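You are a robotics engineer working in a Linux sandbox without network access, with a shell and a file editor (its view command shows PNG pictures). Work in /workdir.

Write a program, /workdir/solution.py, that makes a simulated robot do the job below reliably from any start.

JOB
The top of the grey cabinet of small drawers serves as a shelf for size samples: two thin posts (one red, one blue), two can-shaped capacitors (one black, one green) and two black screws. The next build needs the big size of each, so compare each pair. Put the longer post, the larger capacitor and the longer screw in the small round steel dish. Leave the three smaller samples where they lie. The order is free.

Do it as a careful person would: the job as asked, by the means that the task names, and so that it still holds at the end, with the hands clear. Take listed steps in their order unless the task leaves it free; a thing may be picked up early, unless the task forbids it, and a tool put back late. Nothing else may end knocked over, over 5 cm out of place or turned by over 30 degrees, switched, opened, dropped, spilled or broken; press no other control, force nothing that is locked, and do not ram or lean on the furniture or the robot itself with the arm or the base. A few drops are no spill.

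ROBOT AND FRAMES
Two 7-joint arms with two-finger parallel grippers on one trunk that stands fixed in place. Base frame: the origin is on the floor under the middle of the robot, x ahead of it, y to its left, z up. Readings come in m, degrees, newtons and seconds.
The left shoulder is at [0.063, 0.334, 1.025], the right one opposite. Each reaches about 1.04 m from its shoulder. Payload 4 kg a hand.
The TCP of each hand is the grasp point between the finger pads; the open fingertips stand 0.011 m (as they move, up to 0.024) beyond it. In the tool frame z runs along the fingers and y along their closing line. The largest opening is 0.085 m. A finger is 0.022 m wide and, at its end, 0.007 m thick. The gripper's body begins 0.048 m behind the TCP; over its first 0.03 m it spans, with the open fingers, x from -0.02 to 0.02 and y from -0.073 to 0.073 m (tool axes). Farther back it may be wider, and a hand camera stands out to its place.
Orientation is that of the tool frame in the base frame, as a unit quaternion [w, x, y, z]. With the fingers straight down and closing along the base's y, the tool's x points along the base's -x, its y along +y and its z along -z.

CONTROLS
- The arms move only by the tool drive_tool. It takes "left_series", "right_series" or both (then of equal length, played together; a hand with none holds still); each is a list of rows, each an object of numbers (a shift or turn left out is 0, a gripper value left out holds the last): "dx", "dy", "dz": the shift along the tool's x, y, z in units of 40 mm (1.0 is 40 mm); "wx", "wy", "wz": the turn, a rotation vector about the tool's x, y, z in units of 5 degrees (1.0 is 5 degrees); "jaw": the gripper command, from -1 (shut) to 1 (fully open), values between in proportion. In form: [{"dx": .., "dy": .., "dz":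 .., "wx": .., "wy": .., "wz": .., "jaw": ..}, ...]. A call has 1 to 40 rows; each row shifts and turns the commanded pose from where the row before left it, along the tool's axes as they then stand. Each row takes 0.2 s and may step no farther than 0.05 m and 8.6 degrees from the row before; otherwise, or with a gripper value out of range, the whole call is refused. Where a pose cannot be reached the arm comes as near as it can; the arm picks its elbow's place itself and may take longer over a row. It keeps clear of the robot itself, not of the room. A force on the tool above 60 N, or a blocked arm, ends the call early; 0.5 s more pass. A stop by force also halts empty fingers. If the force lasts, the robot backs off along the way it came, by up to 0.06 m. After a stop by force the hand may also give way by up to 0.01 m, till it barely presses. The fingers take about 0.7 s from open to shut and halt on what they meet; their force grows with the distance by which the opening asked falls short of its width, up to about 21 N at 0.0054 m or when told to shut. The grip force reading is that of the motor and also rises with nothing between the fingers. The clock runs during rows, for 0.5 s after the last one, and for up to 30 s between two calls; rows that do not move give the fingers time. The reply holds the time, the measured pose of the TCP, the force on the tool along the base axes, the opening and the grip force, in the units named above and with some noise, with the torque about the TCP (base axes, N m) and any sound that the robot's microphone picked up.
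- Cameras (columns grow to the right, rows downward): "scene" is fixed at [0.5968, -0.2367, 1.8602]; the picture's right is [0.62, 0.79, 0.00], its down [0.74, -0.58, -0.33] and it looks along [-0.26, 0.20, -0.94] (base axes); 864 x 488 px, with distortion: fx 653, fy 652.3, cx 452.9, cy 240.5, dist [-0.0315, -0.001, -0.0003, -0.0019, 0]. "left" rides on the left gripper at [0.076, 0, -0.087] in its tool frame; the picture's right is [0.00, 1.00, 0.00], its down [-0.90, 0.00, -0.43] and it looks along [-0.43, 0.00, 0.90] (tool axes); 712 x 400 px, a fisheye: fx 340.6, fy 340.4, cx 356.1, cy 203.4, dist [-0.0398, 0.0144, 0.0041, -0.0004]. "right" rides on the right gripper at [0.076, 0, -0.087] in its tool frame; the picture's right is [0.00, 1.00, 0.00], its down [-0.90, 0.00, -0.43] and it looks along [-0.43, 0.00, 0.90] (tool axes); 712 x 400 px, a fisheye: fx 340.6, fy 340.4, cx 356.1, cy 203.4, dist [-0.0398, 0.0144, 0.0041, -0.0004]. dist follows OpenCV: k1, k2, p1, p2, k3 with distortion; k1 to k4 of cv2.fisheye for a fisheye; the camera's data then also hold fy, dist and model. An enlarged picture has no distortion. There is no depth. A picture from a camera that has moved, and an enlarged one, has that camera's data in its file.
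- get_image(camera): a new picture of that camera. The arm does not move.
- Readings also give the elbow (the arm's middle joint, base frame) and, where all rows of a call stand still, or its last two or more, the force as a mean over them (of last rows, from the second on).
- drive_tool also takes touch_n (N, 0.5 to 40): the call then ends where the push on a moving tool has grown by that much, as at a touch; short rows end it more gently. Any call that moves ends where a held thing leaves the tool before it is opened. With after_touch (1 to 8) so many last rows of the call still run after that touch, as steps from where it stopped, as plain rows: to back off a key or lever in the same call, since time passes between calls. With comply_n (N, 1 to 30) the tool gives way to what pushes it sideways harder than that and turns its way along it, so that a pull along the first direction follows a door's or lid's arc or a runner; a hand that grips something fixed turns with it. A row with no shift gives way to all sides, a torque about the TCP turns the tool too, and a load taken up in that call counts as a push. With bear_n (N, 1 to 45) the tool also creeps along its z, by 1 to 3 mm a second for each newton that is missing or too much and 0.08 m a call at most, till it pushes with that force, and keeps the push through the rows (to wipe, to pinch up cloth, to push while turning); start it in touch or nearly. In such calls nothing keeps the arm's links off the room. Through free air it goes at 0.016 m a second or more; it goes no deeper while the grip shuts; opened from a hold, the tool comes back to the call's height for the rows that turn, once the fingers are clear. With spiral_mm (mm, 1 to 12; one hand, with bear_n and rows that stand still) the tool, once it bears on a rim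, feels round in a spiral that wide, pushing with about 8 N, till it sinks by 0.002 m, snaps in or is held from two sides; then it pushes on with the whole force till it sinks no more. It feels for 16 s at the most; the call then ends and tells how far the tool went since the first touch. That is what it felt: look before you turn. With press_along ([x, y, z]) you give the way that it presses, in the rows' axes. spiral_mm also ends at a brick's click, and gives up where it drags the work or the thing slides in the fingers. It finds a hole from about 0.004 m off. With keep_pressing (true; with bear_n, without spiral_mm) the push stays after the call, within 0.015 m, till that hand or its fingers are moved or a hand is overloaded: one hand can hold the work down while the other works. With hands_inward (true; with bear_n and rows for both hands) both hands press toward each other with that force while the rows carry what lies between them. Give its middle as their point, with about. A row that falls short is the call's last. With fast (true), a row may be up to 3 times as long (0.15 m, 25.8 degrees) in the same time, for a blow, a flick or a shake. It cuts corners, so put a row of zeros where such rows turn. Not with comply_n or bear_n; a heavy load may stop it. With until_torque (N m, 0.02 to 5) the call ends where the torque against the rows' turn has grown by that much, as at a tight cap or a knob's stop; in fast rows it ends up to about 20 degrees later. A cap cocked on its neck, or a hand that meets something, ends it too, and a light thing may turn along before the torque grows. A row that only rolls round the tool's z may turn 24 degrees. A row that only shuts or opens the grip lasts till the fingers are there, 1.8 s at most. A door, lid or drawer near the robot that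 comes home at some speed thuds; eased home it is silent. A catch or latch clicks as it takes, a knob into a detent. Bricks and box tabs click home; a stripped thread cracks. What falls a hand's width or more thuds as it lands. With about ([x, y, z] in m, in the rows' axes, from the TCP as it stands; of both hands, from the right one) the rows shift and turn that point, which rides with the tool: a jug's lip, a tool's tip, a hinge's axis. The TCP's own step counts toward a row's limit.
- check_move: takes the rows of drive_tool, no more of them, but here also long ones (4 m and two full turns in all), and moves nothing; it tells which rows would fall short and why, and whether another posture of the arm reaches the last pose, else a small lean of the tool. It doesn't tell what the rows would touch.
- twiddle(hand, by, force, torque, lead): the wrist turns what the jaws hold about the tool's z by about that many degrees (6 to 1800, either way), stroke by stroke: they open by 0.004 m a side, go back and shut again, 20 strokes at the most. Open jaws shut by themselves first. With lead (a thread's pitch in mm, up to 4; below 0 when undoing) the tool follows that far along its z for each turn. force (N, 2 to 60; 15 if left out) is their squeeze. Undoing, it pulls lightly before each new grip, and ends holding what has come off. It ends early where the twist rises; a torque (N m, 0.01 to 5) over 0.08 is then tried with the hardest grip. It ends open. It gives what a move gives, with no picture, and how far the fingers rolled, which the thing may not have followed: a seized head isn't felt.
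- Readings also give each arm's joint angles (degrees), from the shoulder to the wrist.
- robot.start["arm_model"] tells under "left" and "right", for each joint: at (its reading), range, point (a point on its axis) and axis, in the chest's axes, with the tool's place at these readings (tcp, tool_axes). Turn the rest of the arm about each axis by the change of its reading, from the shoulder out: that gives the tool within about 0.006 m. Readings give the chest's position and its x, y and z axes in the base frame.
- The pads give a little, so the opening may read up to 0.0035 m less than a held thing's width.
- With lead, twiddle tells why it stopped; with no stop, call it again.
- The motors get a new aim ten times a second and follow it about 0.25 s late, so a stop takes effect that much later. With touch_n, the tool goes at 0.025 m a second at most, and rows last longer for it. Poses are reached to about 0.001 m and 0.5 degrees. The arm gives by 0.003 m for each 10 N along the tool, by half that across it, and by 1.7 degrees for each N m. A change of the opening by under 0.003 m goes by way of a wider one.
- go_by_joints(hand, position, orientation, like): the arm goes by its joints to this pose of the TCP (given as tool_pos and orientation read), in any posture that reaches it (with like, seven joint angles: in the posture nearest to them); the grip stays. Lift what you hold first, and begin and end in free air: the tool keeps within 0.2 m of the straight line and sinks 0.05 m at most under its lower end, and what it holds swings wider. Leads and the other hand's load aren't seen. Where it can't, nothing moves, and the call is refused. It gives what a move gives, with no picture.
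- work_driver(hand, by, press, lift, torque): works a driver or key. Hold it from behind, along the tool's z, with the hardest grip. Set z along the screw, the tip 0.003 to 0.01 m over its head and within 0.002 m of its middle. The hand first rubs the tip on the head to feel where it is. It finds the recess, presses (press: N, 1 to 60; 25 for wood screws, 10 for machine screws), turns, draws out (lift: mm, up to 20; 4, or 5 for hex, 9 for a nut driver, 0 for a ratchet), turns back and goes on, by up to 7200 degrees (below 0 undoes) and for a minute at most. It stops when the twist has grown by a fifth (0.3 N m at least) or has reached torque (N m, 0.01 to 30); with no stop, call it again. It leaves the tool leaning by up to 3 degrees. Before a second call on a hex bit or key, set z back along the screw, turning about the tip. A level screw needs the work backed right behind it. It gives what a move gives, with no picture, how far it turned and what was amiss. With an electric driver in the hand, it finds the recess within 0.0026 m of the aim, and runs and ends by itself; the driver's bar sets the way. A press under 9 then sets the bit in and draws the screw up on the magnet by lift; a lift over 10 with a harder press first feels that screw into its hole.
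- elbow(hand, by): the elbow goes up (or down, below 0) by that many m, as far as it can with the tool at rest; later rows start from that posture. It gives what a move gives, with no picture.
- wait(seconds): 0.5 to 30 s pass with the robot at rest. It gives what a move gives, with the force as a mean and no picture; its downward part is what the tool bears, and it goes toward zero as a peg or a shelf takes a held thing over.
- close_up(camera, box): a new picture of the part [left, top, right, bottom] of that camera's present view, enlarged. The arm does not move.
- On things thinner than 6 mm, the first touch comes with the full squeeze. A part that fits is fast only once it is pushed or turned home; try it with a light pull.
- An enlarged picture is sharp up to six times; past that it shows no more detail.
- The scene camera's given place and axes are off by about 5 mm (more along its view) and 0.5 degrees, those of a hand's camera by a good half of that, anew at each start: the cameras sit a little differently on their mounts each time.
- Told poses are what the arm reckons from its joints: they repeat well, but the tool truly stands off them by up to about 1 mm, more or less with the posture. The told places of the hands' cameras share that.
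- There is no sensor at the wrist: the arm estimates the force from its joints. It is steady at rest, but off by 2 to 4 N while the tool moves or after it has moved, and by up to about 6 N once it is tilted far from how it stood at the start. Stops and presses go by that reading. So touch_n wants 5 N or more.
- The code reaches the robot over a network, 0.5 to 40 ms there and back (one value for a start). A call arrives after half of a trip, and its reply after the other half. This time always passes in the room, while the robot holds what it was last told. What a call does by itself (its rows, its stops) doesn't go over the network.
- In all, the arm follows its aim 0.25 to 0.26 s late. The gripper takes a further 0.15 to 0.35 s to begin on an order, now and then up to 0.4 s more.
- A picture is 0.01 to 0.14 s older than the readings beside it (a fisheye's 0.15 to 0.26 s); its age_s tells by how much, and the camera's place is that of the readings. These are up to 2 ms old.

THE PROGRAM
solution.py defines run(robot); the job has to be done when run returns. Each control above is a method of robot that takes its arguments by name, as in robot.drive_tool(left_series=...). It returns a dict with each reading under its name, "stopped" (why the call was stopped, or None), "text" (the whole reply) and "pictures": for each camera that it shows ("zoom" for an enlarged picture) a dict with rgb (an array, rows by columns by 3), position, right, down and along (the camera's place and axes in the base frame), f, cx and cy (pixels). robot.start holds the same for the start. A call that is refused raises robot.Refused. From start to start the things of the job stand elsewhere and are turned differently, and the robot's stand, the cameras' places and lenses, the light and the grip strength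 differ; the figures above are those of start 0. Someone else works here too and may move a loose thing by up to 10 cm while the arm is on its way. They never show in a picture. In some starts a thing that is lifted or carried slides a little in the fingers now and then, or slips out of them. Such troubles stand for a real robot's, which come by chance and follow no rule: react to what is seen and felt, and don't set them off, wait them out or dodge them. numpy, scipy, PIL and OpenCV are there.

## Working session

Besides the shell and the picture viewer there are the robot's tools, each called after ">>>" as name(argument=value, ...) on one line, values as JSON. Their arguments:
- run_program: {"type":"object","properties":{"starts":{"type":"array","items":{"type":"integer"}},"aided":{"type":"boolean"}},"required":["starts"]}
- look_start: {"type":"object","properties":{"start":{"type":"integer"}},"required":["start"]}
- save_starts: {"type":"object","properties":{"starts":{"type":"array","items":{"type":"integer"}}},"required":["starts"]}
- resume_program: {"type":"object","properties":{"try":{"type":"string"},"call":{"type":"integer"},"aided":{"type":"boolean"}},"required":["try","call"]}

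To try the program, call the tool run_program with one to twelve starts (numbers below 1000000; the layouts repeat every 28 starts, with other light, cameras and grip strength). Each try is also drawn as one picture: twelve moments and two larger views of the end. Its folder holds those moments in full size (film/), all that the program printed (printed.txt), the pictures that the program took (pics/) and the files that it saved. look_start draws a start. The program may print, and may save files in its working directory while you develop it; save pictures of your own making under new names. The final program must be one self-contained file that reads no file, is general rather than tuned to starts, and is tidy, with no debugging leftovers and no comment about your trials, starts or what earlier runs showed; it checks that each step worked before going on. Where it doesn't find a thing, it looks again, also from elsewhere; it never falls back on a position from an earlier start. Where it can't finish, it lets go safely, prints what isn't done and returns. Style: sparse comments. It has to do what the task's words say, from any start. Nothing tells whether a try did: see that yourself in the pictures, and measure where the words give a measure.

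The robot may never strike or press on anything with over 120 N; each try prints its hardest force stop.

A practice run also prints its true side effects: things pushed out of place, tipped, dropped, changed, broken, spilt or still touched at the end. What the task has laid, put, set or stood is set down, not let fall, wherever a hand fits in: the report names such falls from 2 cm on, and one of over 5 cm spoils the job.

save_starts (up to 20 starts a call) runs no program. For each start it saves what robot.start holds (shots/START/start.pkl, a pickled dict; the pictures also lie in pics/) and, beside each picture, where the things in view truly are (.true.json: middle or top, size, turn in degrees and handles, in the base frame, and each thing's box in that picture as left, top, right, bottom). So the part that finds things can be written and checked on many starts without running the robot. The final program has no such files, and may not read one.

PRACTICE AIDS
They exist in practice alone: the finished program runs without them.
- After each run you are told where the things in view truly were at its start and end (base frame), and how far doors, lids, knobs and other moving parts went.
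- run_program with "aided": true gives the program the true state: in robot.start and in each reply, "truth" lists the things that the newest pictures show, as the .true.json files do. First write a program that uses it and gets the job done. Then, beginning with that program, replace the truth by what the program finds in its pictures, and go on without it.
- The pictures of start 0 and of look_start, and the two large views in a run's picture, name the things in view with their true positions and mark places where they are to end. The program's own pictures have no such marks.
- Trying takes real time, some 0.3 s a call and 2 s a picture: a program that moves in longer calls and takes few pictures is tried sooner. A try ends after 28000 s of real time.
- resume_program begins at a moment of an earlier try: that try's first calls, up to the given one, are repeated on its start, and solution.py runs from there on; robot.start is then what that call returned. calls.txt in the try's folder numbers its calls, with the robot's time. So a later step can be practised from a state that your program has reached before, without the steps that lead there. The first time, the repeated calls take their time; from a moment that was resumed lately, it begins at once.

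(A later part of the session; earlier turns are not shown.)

>>> run_program(starts=[0,9,62,3,5], aided=true)

```text
start 0: the program ran to its end; ended at 156 s after 83 calls; force stops 0; side effects: none; picture: runs/029_start0/film.png
truly, at the start (base frame, m): long standoff middle [0.491, -0.078, 1.053], turned -90.0 degrees; steel parts dish middle [0.532, 0.2, 0.759], turned 26.0 degrees; large capacitor middle [0.492, -0.171, 1.056], turned -90.0 degrees; long screw middle [0.491, -0.274, 1.053], turned -90.0 degrees; ferrite ring middle [0.46, -0.234, 0.983], turned -84.0 degrees; small capacitor middle [0.551, -0.227, 1.054], turned -90.0 degrees; short standoff middle [0.551, -0.13, 1.053], turned -90.0 degrees; SPACERS drawer middle [0.514, -0.152, 0.999], slid to 0.0 (shut 0.0, open 0.125); FERRITES drawer middle [0.514, -0.249, 0.999], slid to 0.0 (shut 0.0, open 0.125); SKIDS drawer middle [0.514, -0.055, 0.999], slid to 0.0 (shut 0.0, open 0.125); short screw middle [0.551, -0.323, 1.053], turned -90.0 degrees; plug cover middle [0.46, -0.34, 0.985], turned -100.0 degrees; PLUG CAPS drawer middle [0.514, -0.346, 0.999], slid to 0.0 (shut 0.0, open 0.125); CAPS 1000 drawer middle [0.514, -0.152, 0.926], slid to 0.0 (shut 0.0, open 0.125); WASHERS drawer middle [0.514, -0.249, 0.926], slid to 0.0 (shut 0.0, open 0.125); CAPS 470 drawer middle [0.514, -0.055, 0.926], slid to 0.0 (shut 0.0, open 0.125)
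truly, at the end (base frame, m): long standoff middle [0.491, -0.078, 1.053], turned -90.0 degrees; steel parts dish middle [0.557, 0.176, 0.759], turned 22.0 degrees; large capacitor middle [0.492, -0.171, 1.056], turned -90.0 degrees; long screw middle [0.569, 0.175, 0.757], turned -91.0 degrees; plug cover middle [0.46, -0.34, 0.985], turned -100.0 degrees; PLUG CAPS drawer middle [0.514, -0.346, 0.999], slid to 0.0 (shut 0.0, open 0.125); short screw middle [0.551, -0.323, 1.053], turned -90.0 degrees; GROMMETS drawer middle [0.514, -0.346, 0.926], slid to 0.0 (shut 0.0, open 0.125); ferrite ring middle [0.46, -0.234, 0.983], turned -84.0 degrees; FERRITES drawer middle [0.514, -0.249, 0.999], slid to 0.0 (shut 0.0, open 0.125); small capacitor middle [0.551, -0.227, 1.054], turned -90.0 degrees; WASHERS drawer middle [0.514, -0.249, 0.926], slid to 0.0 (shut 0.0, open 0.125); POSTS 35 drawer middle [0.514, -0.346, 0.853], slid to 0.0 (shut 0.0, open 0.125); SPACERS drawer middle [0.514, -0.152, 0.999], slid to 0.0 (shut 0.0, open 0.125); short standoff middle [0.551, -0.13, 1.053], turned -90.0 degrees; small parts cabinet middle [0.52, -0.2, 0.9], turned -90.0 degrees
truly, parts that move: SPACERS drawer slides from 0 (shut) to 125 (open) mm: 0 at the start, 0 to 0 on the way, 0 at the end; FERRITES drawer slides from 0 (shut) to 125 (open) mm: 0 at the start, 0 to 0 on the way, 0 at the end; SKIDS drawer slides from 0 (shut) to 125 (open) mm: 0 at the start, 0 to 0 on the way, 0 at the end; PLUG CAPS drawer slides from 0 (shut) to 125 (open) mm: 0 at the start, 0 to 0 on the way, 0 at the end; CAPS 1000 drawer slides from 0 (shut) to 125 (open) mm: 0 at the start, 0 to 0 on the way, 0 at the end; WASHERS drawer slides from 0 (shut) to 125 (open) mm: 0 at the start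, 0 to 0 on the way, 0 at the end; CAPS 470 drawer slides from 0 (shut) to 125 (open) mm: 0 at the start, 0 to 0 on the way, 0 at the end; GROMMETS drawer slides from 0 (shut) to 125 (open) mm: 0 at the start, 0 to 0 on the way, 0 at the end
post: blue 38 x 6 mm against red 21 x 5 mm
screw: black 32 x 3 mm against black 11 x 3 mm
capacitor: green 22 x 11 mm against black 14 x 7 mm
RIM screw bearing 318 depth 0.0056 [0.5807, 0.1541] dish [0.5566, 0.1741]
all three are in the dish

start 9: the program ran to its end; ended at 158 s after 87 calls; force stops 0; side effects: none; picture: runs/029_start9/film.png
truly, at the start (base frame, m): long standoff middle [0.541, -0.028, 1.053], turned -90.0 degrees; steel parts dish middle [0.532, 0.138, 0.759], turned -110.0 degrees; large capacitor middle [0.542, -0.121, 1.056], turned -90.0 degrees; long screw middle [0.541, -0.224, 1.053], turned -90.0 degrees; landing skid middle [0.536, 0.013, 0.984], turned -86.0 degrees; SKIDS drawer middle [0.564, -0.005, 0.999], slid to 0.0 (shut 0.0, open 0.125); ferrite ring middle [0.51, -0.184, 0.983], turned -84.0 degrees; short standoff middle [0.601, -0.08, 1.053], turned -90.0 degrees; small capacitor middle [0.601, -0.177, 1.054], turned -90.0 degrees; plug cover middle [0.51, -0.29, 0.985], turned -100.0 degrees; SPACERS drawer middle [0.564, -0.102, 0.999], slid to 0.0 (shut 0.0, open 0.125); FERRITES drawer middle [0.564, -0.199, 0.999], slid to 0.0 (shut 0.0, open 0.125); CAPS 470 drawer middle [0.564, -0.005, 0.926], slid to 0.0 (shut 0.0, open 0.125); PLUG CAPS drawer middle [0.564, -0.296, 0.999], slid to 0.0 (shut 0.0, open 0.125); CAPS 1000 drawer middle [0.564, -0.102, 0.926], slid to 0.0 (shut 0.0, open 0.125); WASHERS drawer middle [0.564, -0.199, 0.926], slid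 to 0.0 (shut 0.0, open 0.125)
truly, at the end (base frame, m): long standoff middle [0.541, -0.028, 1.053], turned -90.0 degrees; steel parts dish middle [0.532, 0.138, 0.759], turned -110.0 degrees; large capacitor middle [0.542, -0.121, 1.056], turned -90.0 degrees; long screw middle [0.545, 0.137, 0.757], turned -90.0 degrees; plug cover middle [0.51, -0.29, 0.985], turned -100.0 degrees; PLUG CAPS drawer middle [0.564, -0.296, 0.999], slid to 0.0 (shut 0.0, open 0.125); GROMMETS drawer middle [0.564, -0.296, 0.926], slid to 0.0 (shut 0.0, open 0.125); ferrite ring middle [0.51, -0.184, 0.983], turned -84.0 degrees; FERRITES drawer middle [0.564, -0.199, 0.999], slid to 0.0 (shut 0.0, open 0.125); small capacitor middle [0.601, -0.177, 1.054], turned -90.0 degrees; POSTS 35 drawer middle [0.564, -0.296, 0.853], slid to 0.0 (shut 0.0, open 0.125); WASHERS drawer middle [0.564, -0.199, 0.926], slid to 0.0 (shut 0.0, open 0.125)
truly, parts that move: SKIDS drawer slides from 0 (shut) to 125 (open) mm: 0 at the start, 0 to 0 on the way, 0 at the end; SPACERS drawer slides from 0 (shut) to 125 (open) mm: 0 at the start, 0 to 0 on the way, 0 at the end; FERRITES drawer slides from 0 (shut) to 125 (open) mm: 0 at the start, 0 to 0 on the way, 0 at the end; CAPS 470 drawer slides from 0 (shut) to 125 (open) mm: 0 at the start, 0 to 0 on the way, 0 at the end; PLUG CAPS drawer slides from 0 (shut) to 125 (open) mm: 0 at the start, 0 to 0 on the way, 0 at the end; CAPS 1000 drawer slides from 0 (shut) to 125 (open) mm: 0 at the start, 0 to 0 on the way, 0 at the end; WASHERS drawer slides from 0 (shut) to 125 (open) mm: 0 at the start, 0 to 0 on the way, 0 at the end; GROMMETS drawer slides from 0 (shut) to 125 (open) mm: 0 at the start, 0 to 0 on the way, 0 at the end
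post: blue 38 x 6 mm against red 21 x 4 mm
screw: black 32 x 3 mm against black 11 x 3 mm
capacitor: green 22 x 11 mm against black 14 x 7 mm
RIM screw bearing 38 depth 0.0026 [0.5834, 0.1759] dish [0.5314, 0.1365]
all three are in the dish

start 62: the program ran to its end; ended at 191 s after 105 calls; force stops 0; side effects: none; picture: runs/029_start62/film.png
truly, at the start (base frame, m): long standoff middle [0.491, -0.028, 1.053], turned -90.0 degrees; steel parts dish middle [0.552, 0.172, 0.759], turned -87.0 degrees; large capacitor middle [0.492, -0.121, 1.056], turned -90.0 degrees; long screw middle [0.491, -0.224, 1.053], turned -90.0 degrees; ferrite ring middle [0.46, -0.184, 0.983], turned -84.0 degrees; small capacitor middle [0.551, -0.177, 1.054], turned -90.0 degrees; FERRITES drawer middle [0.514, -0.199, 0.999], slid to 0.0 (shut 0.0, open 0.125); short standoff middle [0.551, -0.08, 1.053], turned -90.0 degrees; plug cover middle [0.46, -0.29, 0.985], turned -100.0 degrees; SKIDS drawer middle [0.514, -0.005, 0.999], slid to 0.0 (shut 0.0, open 0.125); SPACERS drawer middle [0.514, -0.102, 0.999], slid to 0.0 (shut 0.0, open 0.125); PLUG CAPS drawer middle [0.514, -0.296, 0.999], slid to 0.0 (shut 0.0, open 0.125); WASHERS drawer middle [0.514, -0.199, 0.926], slid to 0.0 (shut 0.0, open 0.125); CAPS 470 drawer middle [0.514, -0.005, 0.926], slid to 0.0 (shut 0.0, open 0.125); CAPS 1000 drawer middle [0.514, -0.102, 0.926], slid to 0.0 (shut 0.0, open 0.125); GROMMETS drawer middle [0.514, -0.296, 0.926], slid to 0.0 (shut 0.0, open 0.125)
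truly, at the end (base frame, m): long standoff middle [0.491, -0.028, 1.053], turned -90.0 degrees; steel parts dish middle [0.583, 0.151, 0.759], turned -83.0 degrees; large capacitor middle [0.492, -0.121, 1.056], turned -90.0 degrees; long screw middle [0.595, 0.151, 0.756], turned -85.0 degrees; plug cover middle [0.46, -0.29, 0.985], turned -100.0 degrees; PLUG CAPS drawer middle [0.514, -0.296, 0.999], slid to 0.0 (shut 0.0, open 0.125); short screw middle [0.551, -0.273, 1.053], turned -90.0 degrees; GROMMETS drawer middle [0.514, -0.296, 0.926], slid to 0.0 (shut 0.0, open 0.125); ferrite ring middle [0.46, -0.184, 0.983], turned -84.0 degrees; FERRITES drawer middle [0.514, -0.199, 0.999], slid to 0.0 (shut 0.0, open 0.125); small capacitor middle [0.551, -0.177, 1.054], turned -90.0 degrees; POSTS 35 drawer middle [0.514, -0.296, 0.853], slid to 0.0 (shut 0.0, open 0.125); WASHERS drawer middle [0.514, -0.199, 0.926], slid to 0.0 (shut 0.0, open 0.125)
truly, parts that move: FERRITES drawer slides from 0 (shut) to 125 (open) mm: 0 at the start, 0 to 0 on the way, 0 at the end; SKIDS drawer slides from 0 (shut) to 125 (open) mm: 0 at the start, 0 to 0 on the way, 0 at the end; SPACERS drawer slides from 0 (shut) to 125 (open) mm: 0 at the start, 0 to 0 on the way, 0 at the end; PLUG CAPS drawer slides from 0 (shut) to 125 (open) mm: 0 at the start, 0 to 0 on the way, 0 at the end; WASHERS drawer slides from 0 (shut) to 125 (open) mm: 0 at the start, 0 to 0 on the way, 0 at the end; CAPS 470 drawer slides from 0 (shut) to 125 (open) mm: 0 at the start, 0 to 0 on the way, 0 at the end; CAPS 1000 drawer slides from 0 (shut) to 125 (open) mm: 0 at the start, 0 to 0 on the way, 0 at the end; GROMMETS drawer slides from 0 (shut) to 125 (open) mm: 0 at the start, 0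 to 0 on the way, 0 at the end
post: blue 37 x 6 mm against red 21 x 5 mm
screw: black 32 x 3 mm against black 12 x 3 mm
capacitor: green 22 x 10 mm against black 15 x 7 mm
RIM screw bearing 321 depth 0.0088 [0.6032, 0.127] dish [0.5818, 0.1477]
the screw left the fingers
all three are in the dish

start 3: the program ran to its end; ended at 173 s after 93 calls; force stops 0; side effects: none; picture: runs/029_start3/film.png
truly, at the start (base frame, m): long standoff middle [0.441, -0.078, 1.053], turned -90.0 degrees; steel parts dish middle [0.383, 0.333, 0.759], turned -147.0 degrees; large capacitor middle [0.442, -0.171, 1.056], turned -90.0 degrees; long screw middle [0.441, -0.274, 1.053], turned -90.0 degrees; short standoff middle [0.501, -0.13, 1.053], turned -90.0 degrees; small capacitor middle [0.501, -0.227, 1.054], turned -90.0 degrees; SPACERS drawer middle [0.464, -0.152, 0.999], slid to 0.0 (shut 0.0, open 0.125); FERRITES drawer middle [0.464, -0.249, 0.999], slid to 0.0 (shut 0.0, open 0.125); landing skid middle [0.41, -0.046, 0.984], turned -91.0 degrees; SKIDS drawer middle [0.464, -0.055, 0.999], slid to 0.0 (shut 0.0, open 0.125); short screw middle [0.501, -0.323, 1.053], turned -90.0 degrees; plug cover middle [0.41, -0.34, 0.985], turned -100.0 degrees; PLUG CAPS drawer middle [0.464, -0.346, 0.999], slid to 0.0 (shut 0.0, open 0.125); CAPS 1000 drawer middle [0.464, -0.152, 0.926], slid to 0.0 (shut 0.0, open 0.125); WASHERS drawer middle [0.464, -0.249, 0.926], slid to 0.0 (shut 0.0, open 0.125); CAPS 470 drawer middle [0.464, -0.055, 0.926], slid to 0.0 (shut 0.0, open 0.125)
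truly, at the end (base frame, m): long standoff middle [0.441, -0.078, 1.053], turned -90.0 degrees; steel parts dish middle [0.409, 0.345, 0.759], turned -144.0 degrees; large capacitor middle [0.442, -0.171, 1.056], turned -90.0 degrees; long screw middle [0.422, 0.344, 0.757], turned -90.0 degrees; PLUG CAPS drawer middle [0.464, -0.346, 0.999], slid to 0.0 (shut 0.0, open 0.125); short screw middle [0.501, -0.323, 1.053], turned -90.0 degrees; GROMMETS drawer middle [0.464, -0.346, 0.926], slid to 0.0 (shut 0.0, open 0.125); FERRITES drawer middle [0.464, -0.249, 0.999], slid to 0.0 (shut 0.0, open 0.125); small capacitor middle [0.501, -0.227, 1.054], turned -90.0 degrees; WASHERS drawer middle [0.464, -0.249, 0.926], slid to 0.0 (shut 0.0, open 0.125); POSTS 35 drawer middle [0.464, -0.346, 0.853], slid to 0.0 (shut 0.0, open 0.125); SPACERS drawer middle [0.464, -0.152, 0.999], slid to 0.0 (shut 0.0, open 0.125); short standoff middle [0.501, -0.13, 1.053], turned -90.0 degrees; small parts cabinet middle [0.47, -0.2, 0.9], turned -90.0 degrees; POSTS 20 drawer middle [0.464, -0.249, 0.853], slid to 0.0 (shut 0.0, open 0.125); CAPS 1000 drawer middle [0.464, -0.152, 0.926], slid to 0.0 (shut 0.0, open 0.125)
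truly, parts that move: SPACERS drawer slides from 0 (shut) to 125 (open) mm: 0 at the start, 0 to 0 on the way, 0 at the end; FERRITES drawer slides from 0 (shut) to 125 (open) mm: 0 at the start, 0 to 0 on the way, 0 at the end; SKIDS drawer slides from 0 (shut) to 125 (open) mm: 0 at the start, 0 to 0 on the way, 0 at the end; PLUG CAPS drawer slides from 0 (shut) to 125 (open) mm: 0 at the start, 0 to 0 on the way, 0 at the end; CAPS 1000 drawer slides from 0 (shut) to 125 (open) mm: 0 at the start, 0 to 0 on the way, 0 at the end; WASHERS drawer slides from 0 (shut) to 125 (open) mm: 0 at the start, 0 to 0 on the way, 0 at the end; CAPS 470 drawer slides from 0 (shut) to 125 (open) mm: 0 at the start, 0 to 0 on the way, 0 at the end; GROMMETS drawer slides from 0 (shut) to 125 (open) mm: 0 at the start, 0 to 0 on the way, 0 at the end
post: blue 37 x 6 mm against red 21 x 5 mm
screw: black 32 x 3 mm against black 11 x 3 mm
capacitor: green 22 x 11 mm against black 15 x 7 mm
RIM screw bearing 22 depth 0.0046 [0.4444, 0.3555] dish [0.4095, 0.3425]
all three are in the dish

start 5: the program ran to its end; ended at 303 s after 163 calls; force stops 0; side effects: none; picture: runs/029_start5/film.png
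truly, at the start (base frame, m): long standoff middle [0.491, -0.028, 1.053], turned -90.0 degrees; steel parts dish middle [0.453, 0.249, 0.759], turned 174.0 degrees; large capacitor middle [0.492, -0.121, 1.056], turned -90.0 degrees; long screw middle [0.491, -0.224, 1.053], turned -90.0 degrees; small capacitor middle [0.551, -0.177, 1.054], turned -90.0 degrees; ferrite ring middle [0.46, -0.184, 0.983], turned -84.0 degrees; short standoff middle [0.551, -0.08, 1.053], turned -90.0 degrees; SPACERS drawer middle [0.514, -0.102, 0.999], slid to 0.0 (shut 0.0, open 0.125); FERRITES drawer middle [0.514, -0.199, 0.999], slid to 0.0 (shut 0.0, open 0.125); SKIDS drawer middle [0.514, -0.005, 0.999], slid to 0.0 (shut 0.0, open 0.125); short screw middle [0.551, -0.273, 1.053], turned -90.0 degrees; plug cover middle [0.46, -0.29, 0.985], turned -100.0 degrees; PLUG CAPS drawer middle [0.514, -0.296, 0.999], slid to 0.0 (shut 0.0, open 0.125); CAPS 1000 drawer middle [0.514, -0.102, 0.926], slid to 0.0 (shut 0.0, open 0.125); WASHERS drawer middle [0.514, -0.199, 0.926], slid to 0.0 (shut 0.0, open 0.125); CAPS 470 drawer middle [0.514, -0.005, 0.926], slid to 0.0 (shut 0.0, open 0.125)
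truly, at the end (base frame, m): long standoff middle [0.491, -0.028, 1.053], turned -90.0 degrees; steel parts dish middle [0.452, 0.243, 0.759], turned 172.0 degrees; large capacitor middle [0.492, -0.121, 1.056], turned -90.0 degrees; long screw middle [0.466, 0.24, 0.757], turned -90.0 degrees; plug cover middle [0.46, -0.29, 0.985], turned -100.0 degrees; PLUG CAPS drawer middle [0.514, -0.296, 0.999], slid to 0.0 (shut 0.0, open 0.125); short screw middle [0.551, -0.273, 1.053], turned -90.0 degrees; GROMMETS drawer middle [0.514, -0.296, 0.926], slid to 0.0 (shut 0.0, open 0.125); ferrite ring middle [0.46, -0.184, 0.983], turned -84.0 degrees; FERRITES drawer middle [0.514, -0.199, 0.999], slid to 0.0 (shut 0.0, open 0.125); small capacitor middle [0.551, -0.177, 1.054], turned -90.0 degrees; POSTS 35 drawer middle [0.514, -0.296, 0.853], slid to 0.0 (shut 0.0, open 0.125); WASHERS drawer middle [0.514, -0.199, 0.926], slid to 0.0 (shut 0.0, open 0.125)
truly, parts that move: SPACERS drawer slides from 0 (shut) to 125 (open) mm: 0 at the start, 0 to 0 on the way, 0 at the end; FERRITES drawer slides from 0 (shut) to 125 (open) mm: 0 at the start, 0 to 0 on the way, 0 at the end; SKIDS drawer slides from 0 (shut) to 125 (open) mm: 0 at the start, 0 to 0 on the way, 0 at the end; PLUG CAPS drawer slides from 0 (shut) to 125 (open) mm: 0 at the start, 0 to 0 on the way, 0 at the end; CAPS 1000 drawer slides from 0 (shut) to 125 (open) mm: 0 at the start, 0 to 0 on the way, 0 at the end; WASHERS drawer slides from 0 (shut) to 125 (open) mm: 0 at the start, 0 to 0 on the way, 0 at the end; CAPS 470 drawer slides from 0 (shut) to 125 (open) mm: 0 at the start, 0 to 0 on the way, 0 at the end; GROMMETS drawer slides from 0 (shut) to 125 (open) mm: 0 at the start, 0 to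 0 on the way, 0 at the end
post: blue 37 x 6 mm against red 21 x 5 mm
screw: black 32 x 3 mm against black 11 x 3 mm
capacitor: green 22 x 10 mm against black 14 x 7 mm
RIM screw bearing 163 depth 0.0044 [0.391, 0.2655] dish [0.4276, 0.2535]
all three are in the dish
```

```bash
cd /workdir; for s in 0 9 62 3 5; do echo == $s; awk '/^RIM/{f=1} f' runs/029_start$s/log.txt | grep -E '^(plan|pick|free|search)' | head -6 | cut -c1-60,110-160; done; awk '/^RIM/{f=1} f' runs/029_start5/log.txt | grep -B12 -m1 '^free' | cut -c1-170
sed -i 's/k = int(rng.choice(.*/k = 0 if self.dish.xy[0] > 0.47 else 2/' rim_tail.py; cat clean.py dev_tail.py rim_tail.py > solution.py
```

```text
== 0
search [<screw bench [0.5006, 0.1289] -74>] -> view
plan [left <screw bench [0.5005, 0.1294] -74> arr] -> <grip 24] w0.0030 gap0.0230 room0.0040>
pick <screw bench [0.5005, 0.1291] -75> -> True felt {'shelf
== 9
search [<screw shelf [0.572, -0.0457] -90>] -> view
plan [left <screw shelf [0.572, -0.0457] -90> arr] -> <grip w0.0032 gap0.0232 room0.0040>
pick <screw shelf [0.5722, -0.0465] 88> -> True felt {'shelf
== 62
search [<screw shelf [0.4691, -0.0491] -88>] -> view
plan [left <screw shelf [0.4691, -0.0491] -88> arr] -> <grip9778] w0.0030 gap0.0230 room0.0040>
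pick <screw shelf [0.4704, -0.0484] -89> -> True felt {'shel
plan [left <screw bench [0.5128, 0.1576] 83> arr] -> <grip [] w0.0030 gap0.0230 room0.0034>
pick <screw bench [0.5129, 0.1581] 80> -> True felt {'shelf'
== 3
search [<screw shelf [0.4525, -0.2552] 90>] -> view
plan [left <screw shelf [0.4525, -0.2552] 90> arr] -> <grip ] w0.0031 gap0.0231 room0.0040>
pick <screw shelf [0.4532, -0.2544] 87> -> True felt {'shelf
== 5
free_from_dish [<screw bench [0.3944, 0.2646] 67>] -> True
search [<screw bench [0.393, 0.2652] 59>] -> view
plan [left <screw bench [0.393, 0.2652] 59> arr] -> <grip [03] w0.0033 gap0.0093 room0.0040>
pick <screw bench [0.3919, 0.2646] 59> -> False felt {'shelf
plan [left <screw bench [0.3933, 0.265] 59> arr] -> <grip [02] w0.0033 gap0.0093 room0.0040>
free_from_dish [<screw bench [0.3933, 0.265] 59>] -> False
  l t218.5 at [0.578, 0.14, 0.755, -90.0, 0.0, 25.163] err [-0.4, -0.1, 31.6, 0.0, -0.0, 0.2] gap 0.0 F [1.1, 0.3, 2.5] stopped in row 16 (left hand): the force on the to
  l t220.2 at [0.578, 0.14, 0.785, -90.0, 0.0, 25.163] err [0.2, -0.1, 0.2, 0.0, 0.0, 0.0] gap 0.0 F [-2.0, 0.2, 1.5]  
  l t223.5 at [0.427, 0.319, 0.892, -90.0, 0.0, 25.163] err [-0.4, -0.5, 0.4, 0.0, -0.0, 0.2] gap 0.0 F [0.7, -0.9, 2.3]  
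  look #49
  l t227.5 at [0.374, 0.28, 0.812, -25.07, 13.682, -6.811] err [0.0, 0.5, -0.4, 0.0, 0.1, -0.5] gap 0.0 F [0.1, -1.0, -0.7]  
  l t230.4 at [0.374, 0.28, 0.762, -25.045, 13.745, -6.466] err [0.2, -0.0, -0.3, 0.0, 0.2, -0.1] gap 0.0 F [-1.0, -0.1, -1.2]  
  l t233.1 at [0.406, 0.264, 0.763, -25.045, 13.326, -6.256] err [-0.5, -0.5, 0.8, 0.0, -0.3, 0.1] gap 0.0 F [-1.2, -1.8, -0.2]  
  l t235.4 at [0.401, 0.268, 0.814, -25.045, 13.326, -6.256] err [0.3, 1.5, 0.3, 0.0, 0.0, 0.0] gap 0.0 F [-0.9, -2.1, 0.5]  
  l t239.1 at [0.427, 0.319, 0.852, -90.0, 0.245, 25.084] err [-0.1, -0.5, 0.2, 0.0, 0.2, 0.1] gap 0.0 F [1.6, -0.2, 0.8]  
  look #50
see_dish True [0.4531, 0.2412]
find_dish [] -> None
free_from_dish [<screw bench [0.3944, 0.2646] 67>] -> True
```

>>> run_program(starts=[0,9,62,3,5], aided=true)

```text
start 0: the program ran to its end; ended at 293 s after 160 calls; force stops 0; side effects: none; picture: runs/030_start0/film.png
truly, at the start (base frame, m): long standoff middle [0.491, -0.078, 1.053], turned -90.0 degrees; steel parts dish middle [0.532, 0.2, 0.759], turned 26.0 degrees; large capacitor middle [0.492, -0.171, 1.056], turned -90.0 degrees; long screw middle [0.491, -0.274, 1.053], turned -90.0 degrees; ferrite ring middle [0.46, -0.234, 0.983], turned -84.0 degrees; small capacitor middle [0.551, -0.227, 1.054], turned -90.0 degrees; short standoff middle [0.551, -0.13, 1.053], turned -90.0 degrees; SPACERS drawer middle [0.514, -0.152, 0.999], slid to 0.0 (shut 0.0, open 0.125); FERRITES drawer middle [0.514, -0.249, 0.999], slid to 0.0 (shut 0.0, open 0.125); SKIDS drawer middle [0.514, -0.055, 0.999], slid to 0.0 (shut 0.0, open 0.125); short screw middle [0.551, -0.323, 1.053], turned -90.0 degrees; plug cover middle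 [0.46, -0.34, 0.985], turned -100.0 degrees; PLUG CAPS drawer middle [0.514, -0.346, 0.999], slid to 0.0 (shut 0.0, open 0.125); CAPS 1000 drawer middle [0.514, -0.152, 0.926], slid to 0.0 (shut 0.0, open 0.125); WASHERS drawer middle [0.514, -0.249, 0.926], slid to 0.0 (shut 0.0, open 0.125); CAPS 470 drawer middle [0.514, -0.055, 0.926], slid to 0.0 (shut 0.0, open 0.125)
truly, at the end (base frame, m): long standoff middle [0.519, 0.197, 0.757], turned -90.0 degrees; steel parts dish middle [0.53, 0.198, 0.759], turned 15.0 degrees; large capacitor middle [0.492, -0.171, 1.056], turned -90.0 degrees; long screw middle [0.491, -0.274, 1.053], turned -90.0 degrees; plug cover middle [0.46, -0.34, 0.985], turned -100.0 degrees; PLUG CAPS drawer middle [0.514, -0.346, 0.999], slid to 0.0 (shut 0.0, open 0.125); short screw middle [0.551, -0.323, 1.053], turned -90.0 degrees; GROMMETS drawer middle [0.514, -0.346, 0.926], slid to 0.0 (shut 0.0, open 0.125); ferrite ring middle [0.46, -0.234, 0.983], turned -84.0 degrees; FERRITES drawer middle [0.514, -0.249, 0.999], slid to 0.0 (shut 0.0, open 0.125); small capacitor middle [0.551, -0.227, 1.054], turned -90.0 degrees; WASHERS drawer middle [0.514, -0.249, 0.926], slid to 0.0 (shut 0.0, open 0.125); POSTS 35 drawer middle [0.514, -0.346, 0.853], slid to 0.0 (shut 0.0, open 0.125); SPACERS drawer middle [0.514, -0.152, 0.999], slid to 0.0 (shut 0.0, open 0.125); short standoff middle [0.551, -0.13, 1.053], turned -90.0 degrees; small parts cabinet middle [0.52, -0.2, 0.9], turned -90.0 degrees
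truly, parts that move: SPACERS drawer slides from 0 (shut) to 125 (open) mm: 0 at the start, 0 to 0 on the way, 0 at the end; FERRITES drawer slides from 0 (shut) to 125 (open) mm: 0 at the start, 0 to 0 on the way, 0 at the end; SKIDS drawer slides from 0 (shut) to 125 (open) mm: 0 at the start, 0 to 0 on the way, 0 at the end; PLUG CAPS drawer slides from 0 (shut) to 125 (open) mm: 0 at the start, 0 to 0 on the way, 0 at the end; CAPS 1000 drawer slides from 0 (shut) to 125 (open) mm: 0 at the start, 0 to 0 on the way, 0 at the end; WASHERS drawer slides from 0 (shut) to 125 (open) mm: 0 at the start, 0 to 0 on the way, 0 at the end; CAPS 470 drawer slides from 0 (shut) to 125 (open) mm: 0 at the start, 0 to 0 on the way, 0 at the end; GROMMETS drawer slides from 0 (shut) to 125 (open) mm: 0 at the start, 0 to 0 on the way, 0 at the end
post: blue 37 x 6 mm against red 21 x 5 mm
screw: black 32 x 3 mm against black 11 x 3 mm
capacitor: green 22 x 11 mm against black 14 x 7 mm
RIM post bearing 54 depth 0.0013 [0.5711, 0.2517] dish [0.5483, 0.2185]
the post left the fingers
all three are in the dish

start 9: the program ran to its end; ended at 137 s after 82 calls; force stops 0; side effects: none; picture: runs/030_start9/film.png
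truly, at the start (base frame, m): long standoff middle [0.541, -0.028, 1.053], turned -90.0 degrees; steel parts dish middle [0.532, 0.138, 0.759], turned -110.0 degrees; large capacitor middle [0.542, -0.121, 1.056], turned -90.0 degrees; long screw middle [0.541, -0.224, 1.053], turned -90.0 degrees; landing skid middle [0.536, 0.013, 0.984], turned -86.0 degrees; SKIDS drawer middle [0.564, -0.005, 0.999], slid to 0.0 (shut 0.0, open 0.125); ferrite ring middle [0.51, -0.184, 0.983], turned -84.0 degrees; short standoff middle [0.601, -0.08, 1.053], turned -90.0 degrees; small capacitor middle [0.601, -0.177, 1.054], turned -90.0 degrees; plug cover middle [0.51, -0.29, 0.985], turned -100.0 degrees; SPACERS drawer middle [0.564, -0.102, 0.999], slid to 0.0 (shut 0.0, open 0.125); FERRITES drawer middle [0.564, -0.199, 0.999], slid to 0.0 (shut 0.0, open 0.125); CAPS 470 drawer middle [0.564, -0.005, 0.926], slid to 0.0 (shut 0.0, open 0.125); PLUG CAPS drawer middle [0.564, -0.296, 0.999], slid to 0.0 (shut 0.0, open 0.125); CAPS 1000 drawer middle [0.564, -0.102, 0.926], slid to 0.0 (shut 0.0, open 0.125); WASHERS drawer middle [0.564, -0.199, 0.926], slid to 0.0 (shut 0.0, open 0.125)
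truly, at the end (base frame, m): long standoff middle [0.52, 0.136, 0.757], turned -91.0 degrees; steel parts dish middle [0.532, 0.138, 0.759], turned -110.0 degrees; large capacitor middle [0.542, -0.121, 1.056], turned -90.0 degrees; long screw middle [0.541, -0.224, 1.053], turned -90.0 degrees; plug cover middle [0.51, -0.29, 0.985], turned -100.0 degrees; PLUG CAPS drawer middle [0.564, -0.296, 0.999], slid to 0.0 (shut 0.0, open 0.125); GROMMETS drawer middle [0.564, -0.296, 0.926], slid to 0.0 (shut 0.0, open 0.125); ferrite ring middle [0.51, -0.184, 0.983], turned -84.0 degrees; FERRITES drawer middle [0.564, -0.199, 0.999], slid to 0.0 (shut 0.0, open 0.125); small capacitor middle [0.601, -0.177, 1.054], turned -90.0 degrees; POSTS 35 drawer middle [0.564, -0.296, 0.853], slid to 0.0 (shut 0.0, open 0.125); WASHERS drawer middle [0.564, -0.199, 0.926], slid to 0.0 (shut 0.0, open 0.125)
truly, parts that move: SKIDS drawer slides from 0 (shut) to 125 (open) mm: 0 at the start, 0 to 0 on the way, 0 at the end; SPACERS drawer slides from 0 (shut) to 125 (open) mm: 0 at the start, 0 to 0 on the way, 0 at the end; FERRITES drawer slides from 0 (shut) to 125 (open) mm: 0 at the start, 0 to 0 on the way, 0 at the end; CAPS 470 drawer slides from 0 (shut) to 125 (open) mm: 0 at the start, 0 to 0 on the way, 0 at the end; PLUG CAPS drawer slides from 0 (shut) to 125 (open) mm: 0 at the start, 0 to 0 on the way, 0 at the end; CAPS 1000 drawer slides from 0 (shut) to 125 (open) mm: 0 at the start, 0 to 0 on the way, 0 at the end; WASHERS drawer slides from 0 (shut) to 125 (open) mm: 0 at the start, 0 to 0 on the way, 0 at the end; GROMMETS drawer slides from 0 (shut) to 125 (open) mm: 0 at the start, 0 to 0 on the way, 0 at the end
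post: blue 38 x 6 mm against red 21 x 4 mm
screw: black 32 x 3 mm against black 11 x 3 mm
capacitor: green 22 x 11 mm against black 14 x 7 mm
RIM post bearing 23 depth 0.0067 [0.5934, 0.1608] dish [0.5319, 0.1355]
all three are in the dish

start 62: the program ran to its end; ended at 150 s after 83 calls; force stops 0; side effects: none; picture: runs/030_start62/film.png
truly, at the start (base frame, m): long standoff middle [0.491, -0.028, 1.053], turned -90.0 degrees; steel parts dish middle [0.552, 0.172, 0.759], turned -87.0 degrees; large capacitor middle [0.492, -0.121, 1.056], turned -90.0 degrees; long screw middle [0.491, -0.224, 1.053], turned -90.0 degrees; ferrite ring middle [0.46, -0.184, 0.983], turned -84.0 degrees; small capacitor middle [0.551, -0.177, 1.054], turned -90.0 degrees; FERRITES drawer middle [0.514, -0.199, 0.999], slid to 0.0 (shut 0.0, open 0.125); short standoff middle [0.551, -0.08, 1.053], turned -90.0 degrees; plug cover middle [0.46, -0.29, 0.985], turned -100.0 degrees; SKIDS drawer middle [0.514, -0.005, 0.999], slid to 0.0 (shut 0.0, open 0.125); SPACERS drawer middle [0.514, -0.102, 0.999], slid to 0.0 (shut 0.0, open 0.125); PLUG CAPS drawer middle [0.514, -0.296, 0.999], slid to 0.0 (shut 0.0, open 0.125); WASHERS drawer middle [0.514, -0.199, 0.926], slid to 0.0 (shut 0.0, open 0.125); CAPS 470 drawer middle [0.514, -0.005, 0.926], slid to 0.0 (shut 0.0, open 0.125); CAPS 1000 drawer middle [0.514, -0.102, 0.926], slid to 0.0 (shut 0.0, open 0.125); GROMMETS drawer middle [0.514, -0.296, 0.926], slid to 0.0 (shut 0.0, open 0.125)
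truly, at the end (base frame, m): long standoff middle [0.542, 0.169, 0.757], turned -90.0 degrees; steel parts dish middle [0.553, 0.171, 0.759], turned -86.0 degrees; large capacitor middle [0.492, -0.121, 1.056], turned -90.0 degrees; long screw middle [0.491, -0.224, 1.053], turned -90.0 degrees; plug cover middle [0.46, -0.29, 0.985], turned -100.0 degrees; PLUG CAPS drawer middle [0.514, -0.296, 0.999], slid to 0.0 (shut 0.0, open 0.125); short screw middle [0.551, -0.273, 1.053], turned -90.0 degrees; GROMMETS drawer middle [0.514, -0.296, 0.926], slid to 0.0 (shut 0.0, open 0.125); ferrite ring middle [0.46, -0.184, 0.983], turned -84.0 degrees; FERRITES drawer middle [0.514, -0.199, 0.999], slid to 0.0 (shut 0.0, open 0.125); small capacitor middle [0.551, -0.177, 1.054], turned -90.0 degrees; POSTS 35 drawer middle [0.514, -0.296, 0.853], slid to 0.0 (shut 0.0, open 0.125); WASHERS drawer middle [0.514, -0.199, 0.926], slid to 0.0 (shut 0.0, open 0.125)
truly, parts that move: FERRITES drawer slides from 0 (shut) to 125 (open) mm: 0 at the start, 0 to 0 on the way, 0 at the end; SKIDS drawer slides from 0 (shut) to 125 (open) mm: 0 at the start, 0 to 0 on the way, 0 at the end; SPACERS drawer slides from 0 (shut) to 125 (open) mm: 0 at the start, 0 to 0 on the way, 0 at the end; PLUG CAPS drawer slides from 0 (shut) to 125 (open) mm: 0 at the start, 0 to 0 on the way, 0 at the end; WASHERS drawer slides from 0 (shut) to 125 (open) mm: 0 at the start, 0 to 0 on the way, 0 at the end; CAPS 470 drawer slides from 0 (shut) to 125 (open) mm: 0 at the start, 0 to 0 on the way, 0 at the end; CAPS 1000 drawer slides from 0 (shut) to 125 (open) mm: 0 at the start, 0 to 0 on the way, 0 at the end; GROMMETS drawer slides from 0 (shut) to 125 (open) mm: 0 at the start, 0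 to 0 on the way, 0 at the end
post: blue 37 x 6 mm against red 21 x 4 mm
screw: black 32 x 3 mm against black 12 x 3 mm
capacitor: green 22 x 10 mm against black 19 x 7 mm
RIM post bearing 186 depth 0.0018 [0.4851, 0.1627] dish [0.5253, 0.1666]
all three are in the dish

start 3: the program ran to its end; ended at 456 s after 276 calls; force stops 0; side effects: large capacitor on the floor; large capacitor was dropped, not set down; picture: runs/030_start3/film.png
truly, at the start (base frame, m): long standoff middle [0.441, -0.078, 1.053], turned -90.0 degrees; steel parts dish middle [0.383, 0.333, 0.759], turned -147.0 degrees; large capacitor middle [0.442, -0.171, 1.056], turned -90.0 degrees; long screw middle [0.441, -0.274, 1.053], turned -90.0 degrees; short standoff middle [0.501, -0.13, 1.053], turned -90.0 degrees; small capacitor middle [0.501, -0.227, 1.054], turned -90.0 degrees; SPACERS drawer middle [0.464, -0.152, 0.999], slid to 0.0 (shut 0.0, open 0.125); FERRITES drawer middle [0.464, -0.249, 0.999], slid to 0.0 (shut 0.0, open 0.125); landing skid middle [0.41, -0.046, 0.984], turned -91.0 degrees; SKIDS drawer middle [0.464, -0.055, 0.999], slid to 0.0 (shut 0.0, open 0.125); short screw middle [0.501, -0.323, 1.053], turned -90.0 degrees; plug cover middle [0.41, -0.34, 0.985], turned -100.0 degrees; PLUG CAPS drawer middle [0.464, -0.346, 0.999], slid to 0.0 (shut 0.0, open 0.125); CAPS 1000 drawer middle [0.464, -0.152, 0.926], slid to 0.0 (shut 0.0, open 0.125); WASHERS drawer middle [0.464, -0.249, 0.926], slid to 0.0 (shut 0.0, open 0.125); CAPS 470 drawer middle [0.464, -0.055, 0.926], slid to 0.0 (shut 0.0, open 0.125)
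truly, at the end (base frame, m): long standoff middle [0.441, -0.078, 1.053], turned -90.0 degrees; steel parts dish middle [0.36, 0.352, 0.759], turned -152.0 degrees; large capacitor middle [0.252, 0.366, 0.006], turned 55.0 degrees; long screw middle [0.441, -0.274, 1.053], turned -90.0 degrees; PLUG CAPS drawer middle [0.464, -0.346, 0.999], slid to 0.0 (shut 0.0, open 0.125); short screw middle [0.501, -0.323, 1.053], turned -90.0 degrees; GROMMETS drawer middle [0.464, -0.346, 0.926], slid to 0.0 (shut 0.0, open 0.125); FERRITES drawer middle [0.464, -0.249, 0.999], slid to 0.0 (shut 0.0, open 0.125); small capacitor middle [0.501, -0.227, 1.054], turned -90.0 degrees; WASHERS drawer middle [0.464, -0.249, 0.926], slid to 0.0 (shut 0.0, open 0.125); POSTS 35 drawer middle [0.464, -0.346, 0.853], slid to 0.0 (shut 0.0, open 0.125); SPACERS drawer middle [0.464, -0.152, 0.999], slid to 0.0 (shut 0.0, open 0.125); short standoff middle [0.501, -0.13, 1.053], turned -90.0 degrees; small parts cabinet middle [0.47, -0.2, 0.9], turned -90.0 degrees; POSTS 20 drawer middle [0.464, -0.249, 0.853], slid to 0.0 (shut 0.0, open 0.125); CAPS 1000 drawer middle [0.464, -0.152, 0.926], slid to 0.0 (shut 0.0, open 0.125)
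truly, parts that move: SPACERS drawer slides from 0 (shut) to 125 (open) mm: 0 at the start, 0 to 0 on the way, 0 at the end; FERRITES drawer slides from 0 (shut) to 125 (open) mm: 0 at the start, 0 to 0 on the way, 0 at the end; SKIDS drawer slides from 0 (shut) to 125 (open) mm: 0 at the start, 0 to 0 on the way, 0 at the end; PLUG CAPS drawer slides from 0 (shut) to 125 (open) mm: 0 at the start, 0 to 0 on the way, 0 at the end; CAPS 1000 drawer slides from 0 (shut) to 125 (open) mm: 0 at the start, 0 to 0 on the way, 0 at the end; WASHERS drawer slides from 0 (shut) to 125 (open) mm: 0 at the start, 0 to 0 on the way, 0 at the end; CAPS 470 drawer slides from 0 (shut) to 125 (open) mm: 0 at the start, 0 to 0 on the way, 0 at the end; GROMMETS drawer slides from 0 (shut) to 125 (open) mm: 0 at the start, 0 to 0 on the way, 0 at the end
post: blue 38 x 6 mm against red 21 x 5 mm
screw: black 33 x 3 mm against black 12 x 3 mm
capacitor: green 23 x 10 mm against black 15 x 7 mm
RIM capacitor bearing 145 depth 0.0084 [0.3265, 0.3706] dish [0.3602, 0.3487]
the capacitor is not to be seen
the capacitor is not to be seen
the capacitor is not to be seen
not done: no bigger capacitor seen in the dish

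start 5: the program ran to its end; ended at 178 s after 95 calls; force stops 0; side effects: none; picture: runs/030_start5/film.png
truly, at the start (base frame, m): long standoff middle [0.491, -0.028, 1.053], turned -90.0 degrees; steel parts dish middle [0.453, 0.249, 0.759], turned 174.0 degrees; large capacitor middle [0.492, -0.121, 1.056], turned -90.0 degrees; long screw middle [0.491, -0.224, 1.053], turned -90.0 degrees; small capacitor middle [0.551, -0.177, 1.054], turned -90.0 degrees; ferrite ring middle [0.46, -0.184, 0.983], turned -84.0 degrees; short standoff middle [0.551, -0.08, 1.053], turned -90.0 degrees; SPACERS drawer middle [0.514, -0.102, 0.999], slid to 0.0 (shut 0.0, open 0.125); FERRITES drawer middle [0.514, -0.199, 0.999], slid to 0.0 (shut 0.0, open 0.125); SKIDS drawer middle [0.514, -0.005, 0.999], slid to 0.0 (shut 0.0, open 0.125); short screw middle [0.551, -0.273, 1.053], turned -90.0 degrees; plug cover middle [0.46, -0.29, 0.985], turned -100.0 degrees; PLUG CAPS drawer middle [0.514, -0.296, 0.999], slid to 0.0 (shut 0.0, open 0.125); CAPS 1000 drawer middle [0.514, -0.102, 0.926], slid to 0.0 (shut 0.0, open 0.125); WASHERS drawer middle [0.514, -0.199, 0.926], slid to 0.0 (shut 0.0, open 0.125); CAPS 470 drawer middle [0.514, -0.005, 0.926], slid to 0.0 (shut 0.0, open 0.125)
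truly, at the end (base frame, m): long standoff middle [0.491, -0.028, 1.053], turned -90.0 degrees; steel parts dish middle [0.455, 0.245, 0.759], turned -179.0 degrees; large capacitor middle [0.455, 0.229, 0.76], turned 0.0 degrees; long screw middle [0.491, -0.224, 1.053], turned -90.0 degrees; plug cover middle [0.46, -0.29, 0.985], turned -100.0 degrees; PLUG CAPS drawer middle [0.514, -0.296, 0.999], slid to 0.0 (shut 0.0, open 0.125); short screw middle [0.551, -0.273, 1.053], turned -90.0 degrees; GROMMETS drawer middle [0.514, -0.296, 0.926], slid to 0.0 (shut 0.0, open 0.125); ferrite ring middle [0.46, -0.184, 0.983], turned -84.0 degrees; FERRITES drawer middle [0.514, -0.199, 0.999], slid to 0.0 (shut 0.0, open 0.125); POSTS 35 drawer middle [0.514, -0.296, 0.853], slid to 0.0 (shut 0.0, open 0.125); small capacitor middle [0.595, -0.181, 1.054], turned -95.0 degrees; WASHERS drawer middle [0.514, -0.199, 0.926], slid to 0.0 (shut 0.0, open 0.125)
truly, parts that move: SPACERS drawer slides from 0 (shut) to 125 (open) mm: 0 at the start, 0 to 0 on the way, 0 at the end; FERRITES drawer slides from 0 (shut) to 125 (open) mm: 0 at the start, 0 to 0 on the way, 0 at the end; SKIDS drawer slides from 0 (shut) to 125 (open) mm: 0 at the start, 0 to 0 on the way, 0 at the end; PLUG CAPS drawer slides from 0 (shut) to 125 (open) mm: 0 at the start, 0 to 0 on the way, 0 at the end; CAPS 1000 drawer slides from 0 (shut) to 125 (open) mm: 0 at the start, 0 to 0 on the way, 0 at the end; WASHERS drawer slides from 0 (shut) to 125 (open) mm: 0 at the start, 0 to 0 on the way, 0 at the end; CAPS 470 drawer slides from 0 (shut) to 125 (open) mm: 0 at the start, 0 to 0 on the way, 0 at the end; GROMMETS drawer slides from 0 (shut) to 125 (open) mm: 0 at the start, 0 to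 0 on the way, 0 at the end
post: blue 38 x 6 mm against red 21 x 5 mm
screw: black 33 x 3 mm against black 11 x 3 mm
capacitor: green 22 x 11 mm against black 15 x 7 mm
RIM capacitor bearing 295 depth 0.0030 [0.484, 0.1836] dish [0.4678, 0.2212]
all three are in the dish
```

```bash
cd /workdir && ls runs | tail -12 && for s in 0 3 5 9 62; do echo "== $s"; awk '/^RIM/{f=1} f' runs/030_start$s/log.txt | grep -E '^(RIM|plan|pick|free|search)' | head -20; done
```

```text
028_start62
028_start9
029_start0
029_start3
029_start5
029_start62
029_start9
030_start0
030_start3
030_start5
030_start62
030_start9
== 0
RIM post bearing 54 depth 0.0013 [0.5711, 0.2517] dish [0.5483, 0.2185]
free_from_dish [<post bench [0.5704, 0.2504] -35>] -> True
search [<post bench [0.5988, 0.2998] -32>] -> view
plan [left <post bench [0.5988, 0.2998] -32> arr] -> <grip [0.6057, 0.2956, 0.754, -32.0055, -21.1999, 13.25] w0.0063 gap0.0263 room0.0040>
pick <post bench [0.6016, 0.2999] -33> -> False felt {'shelf': 1.0501, 'bench': 0.7498}
plan [left <post bench [0.5965, 0.3009] -32> arr] -> <grip [0.6034, 0.2966, 0.754, -32.3769, -21.1136, 13.3871] w0.0063 gap0.0263 room0.0040>
pick <post bench [0.5978, 0.3007] -32> -> True felt {'shelf': 1.0501, 'bench': 0.7498}
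== 3
RIM capacitor bearing 145 depth 0.0084 [0.3265, 0.3706] dish [0.3602, 0.3487]
search [<capacitor bench [0.3265, 0.3706] -90>] RAISED Trouble('the capacitor is not to be seen')
search [<capacitor bench [0.3265, 0.3706] -90>] RAISED Trouble('the capacitor is not to be seen')
search [<capacitor bench [0.3265, 0.3706] -90>] RAISED Trouble('the capacitor is not to be seen')
== 5
RIM capacitor bearing 295 depth 0.0030 [0.484, 0.1836] dish [0.4678, 0.2212]
plan [left <capacitor bench [0.4863, 0.1801] 27> arr] -> <grip [0.491, 0.1825, 0.7514, 27.1352, -8.8993, -4.5609] w0.0106 gap0.0306 room-0.0012>
free_from_dish [<capacitor bench [0.4863, 0.1801] 27>] -> True
plan [left <capacitor bench [0.4849, 0.183] 34> arr] -> <grip [0.488, 0.1785, 0.7506, -55.7702, -5.6251, 8.2679] w0.0219 gap0.0379 room0.0040>
pick <capacitor bench [0.4846, 0.1862] 35> -> True felt {'shelf': 1.0513, 'bench': 0.7504}
== 9
RIM post bearing 23 depth 0.0067 [0.5934, 0.1608] dish [0.5319, 0.1355]
plan [left <post bench [0.5932, 0.1593] -75> arr] -> <grip [0.5953, 0.1518, 0.7548, -75.0305, -6.4576, 24.1516] w0.0058 gap0.0118 room0.0040>
pick <post bench [0.5932, 0.1593] -75> -> False felt {'shelf': 1.0506, 'bench': 0.7501}
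plan [left <post bench [0.5932, 0.1592] -75> arr] -> <grip [0.5952, 0.1516, 0.7548, -75.0162, -6.4636, 24.15] w0.0058 gap0.0118 room0.0040>
free_from_dish [<post bench [0.5932, 0.1592] -75>] -> False
pick <post bench [0.5933, 0.1587] -74> -> False felt {'shelf': 1.0506, 'bench': 0.7501}
plan [left <post bench [0.593, 0.1594] -75> arr] -> <grip [0.595, 0.1519, 0.7548, -75.0259, -6.4595, 24.1511] w0.0058 gap0.0118 room0.0040>
free_from_dish [<post bench [0.593, 0.1594] -75>] -> False
pick <post bench [0.593, 0.1594] -75> -> True felt {'shelf': 1.0506, 'bench': 0.7501}
== 62
RIM post bearing 186 depth 0.0018 [0.4851, 0.1627] dish [0.5253, 0.1666]
plan [left <post bench [0.4842, 0.1579] -87> arr] -> <grip [0.4843, 0.1571, 0.7546, -87.0065, -1.3056, 24.9659] w0.0058 gap0.0258 room-0.0011>
free_from_dish [<post bench [0.4842, 0.1579] -87>] -> True
plan [left <post bench [0.485, 0.1583] 89> arr] -> <grip [0.4849, 0.1505, 0.755, -90.542, 0.2365, 24.9989] w0.0058 gap0.0168 room0.0040>
pick <post bench [0.485, 0.1589] 89> -> True felt {'shelf': 1.0508, 'bench': 0.7504}
```

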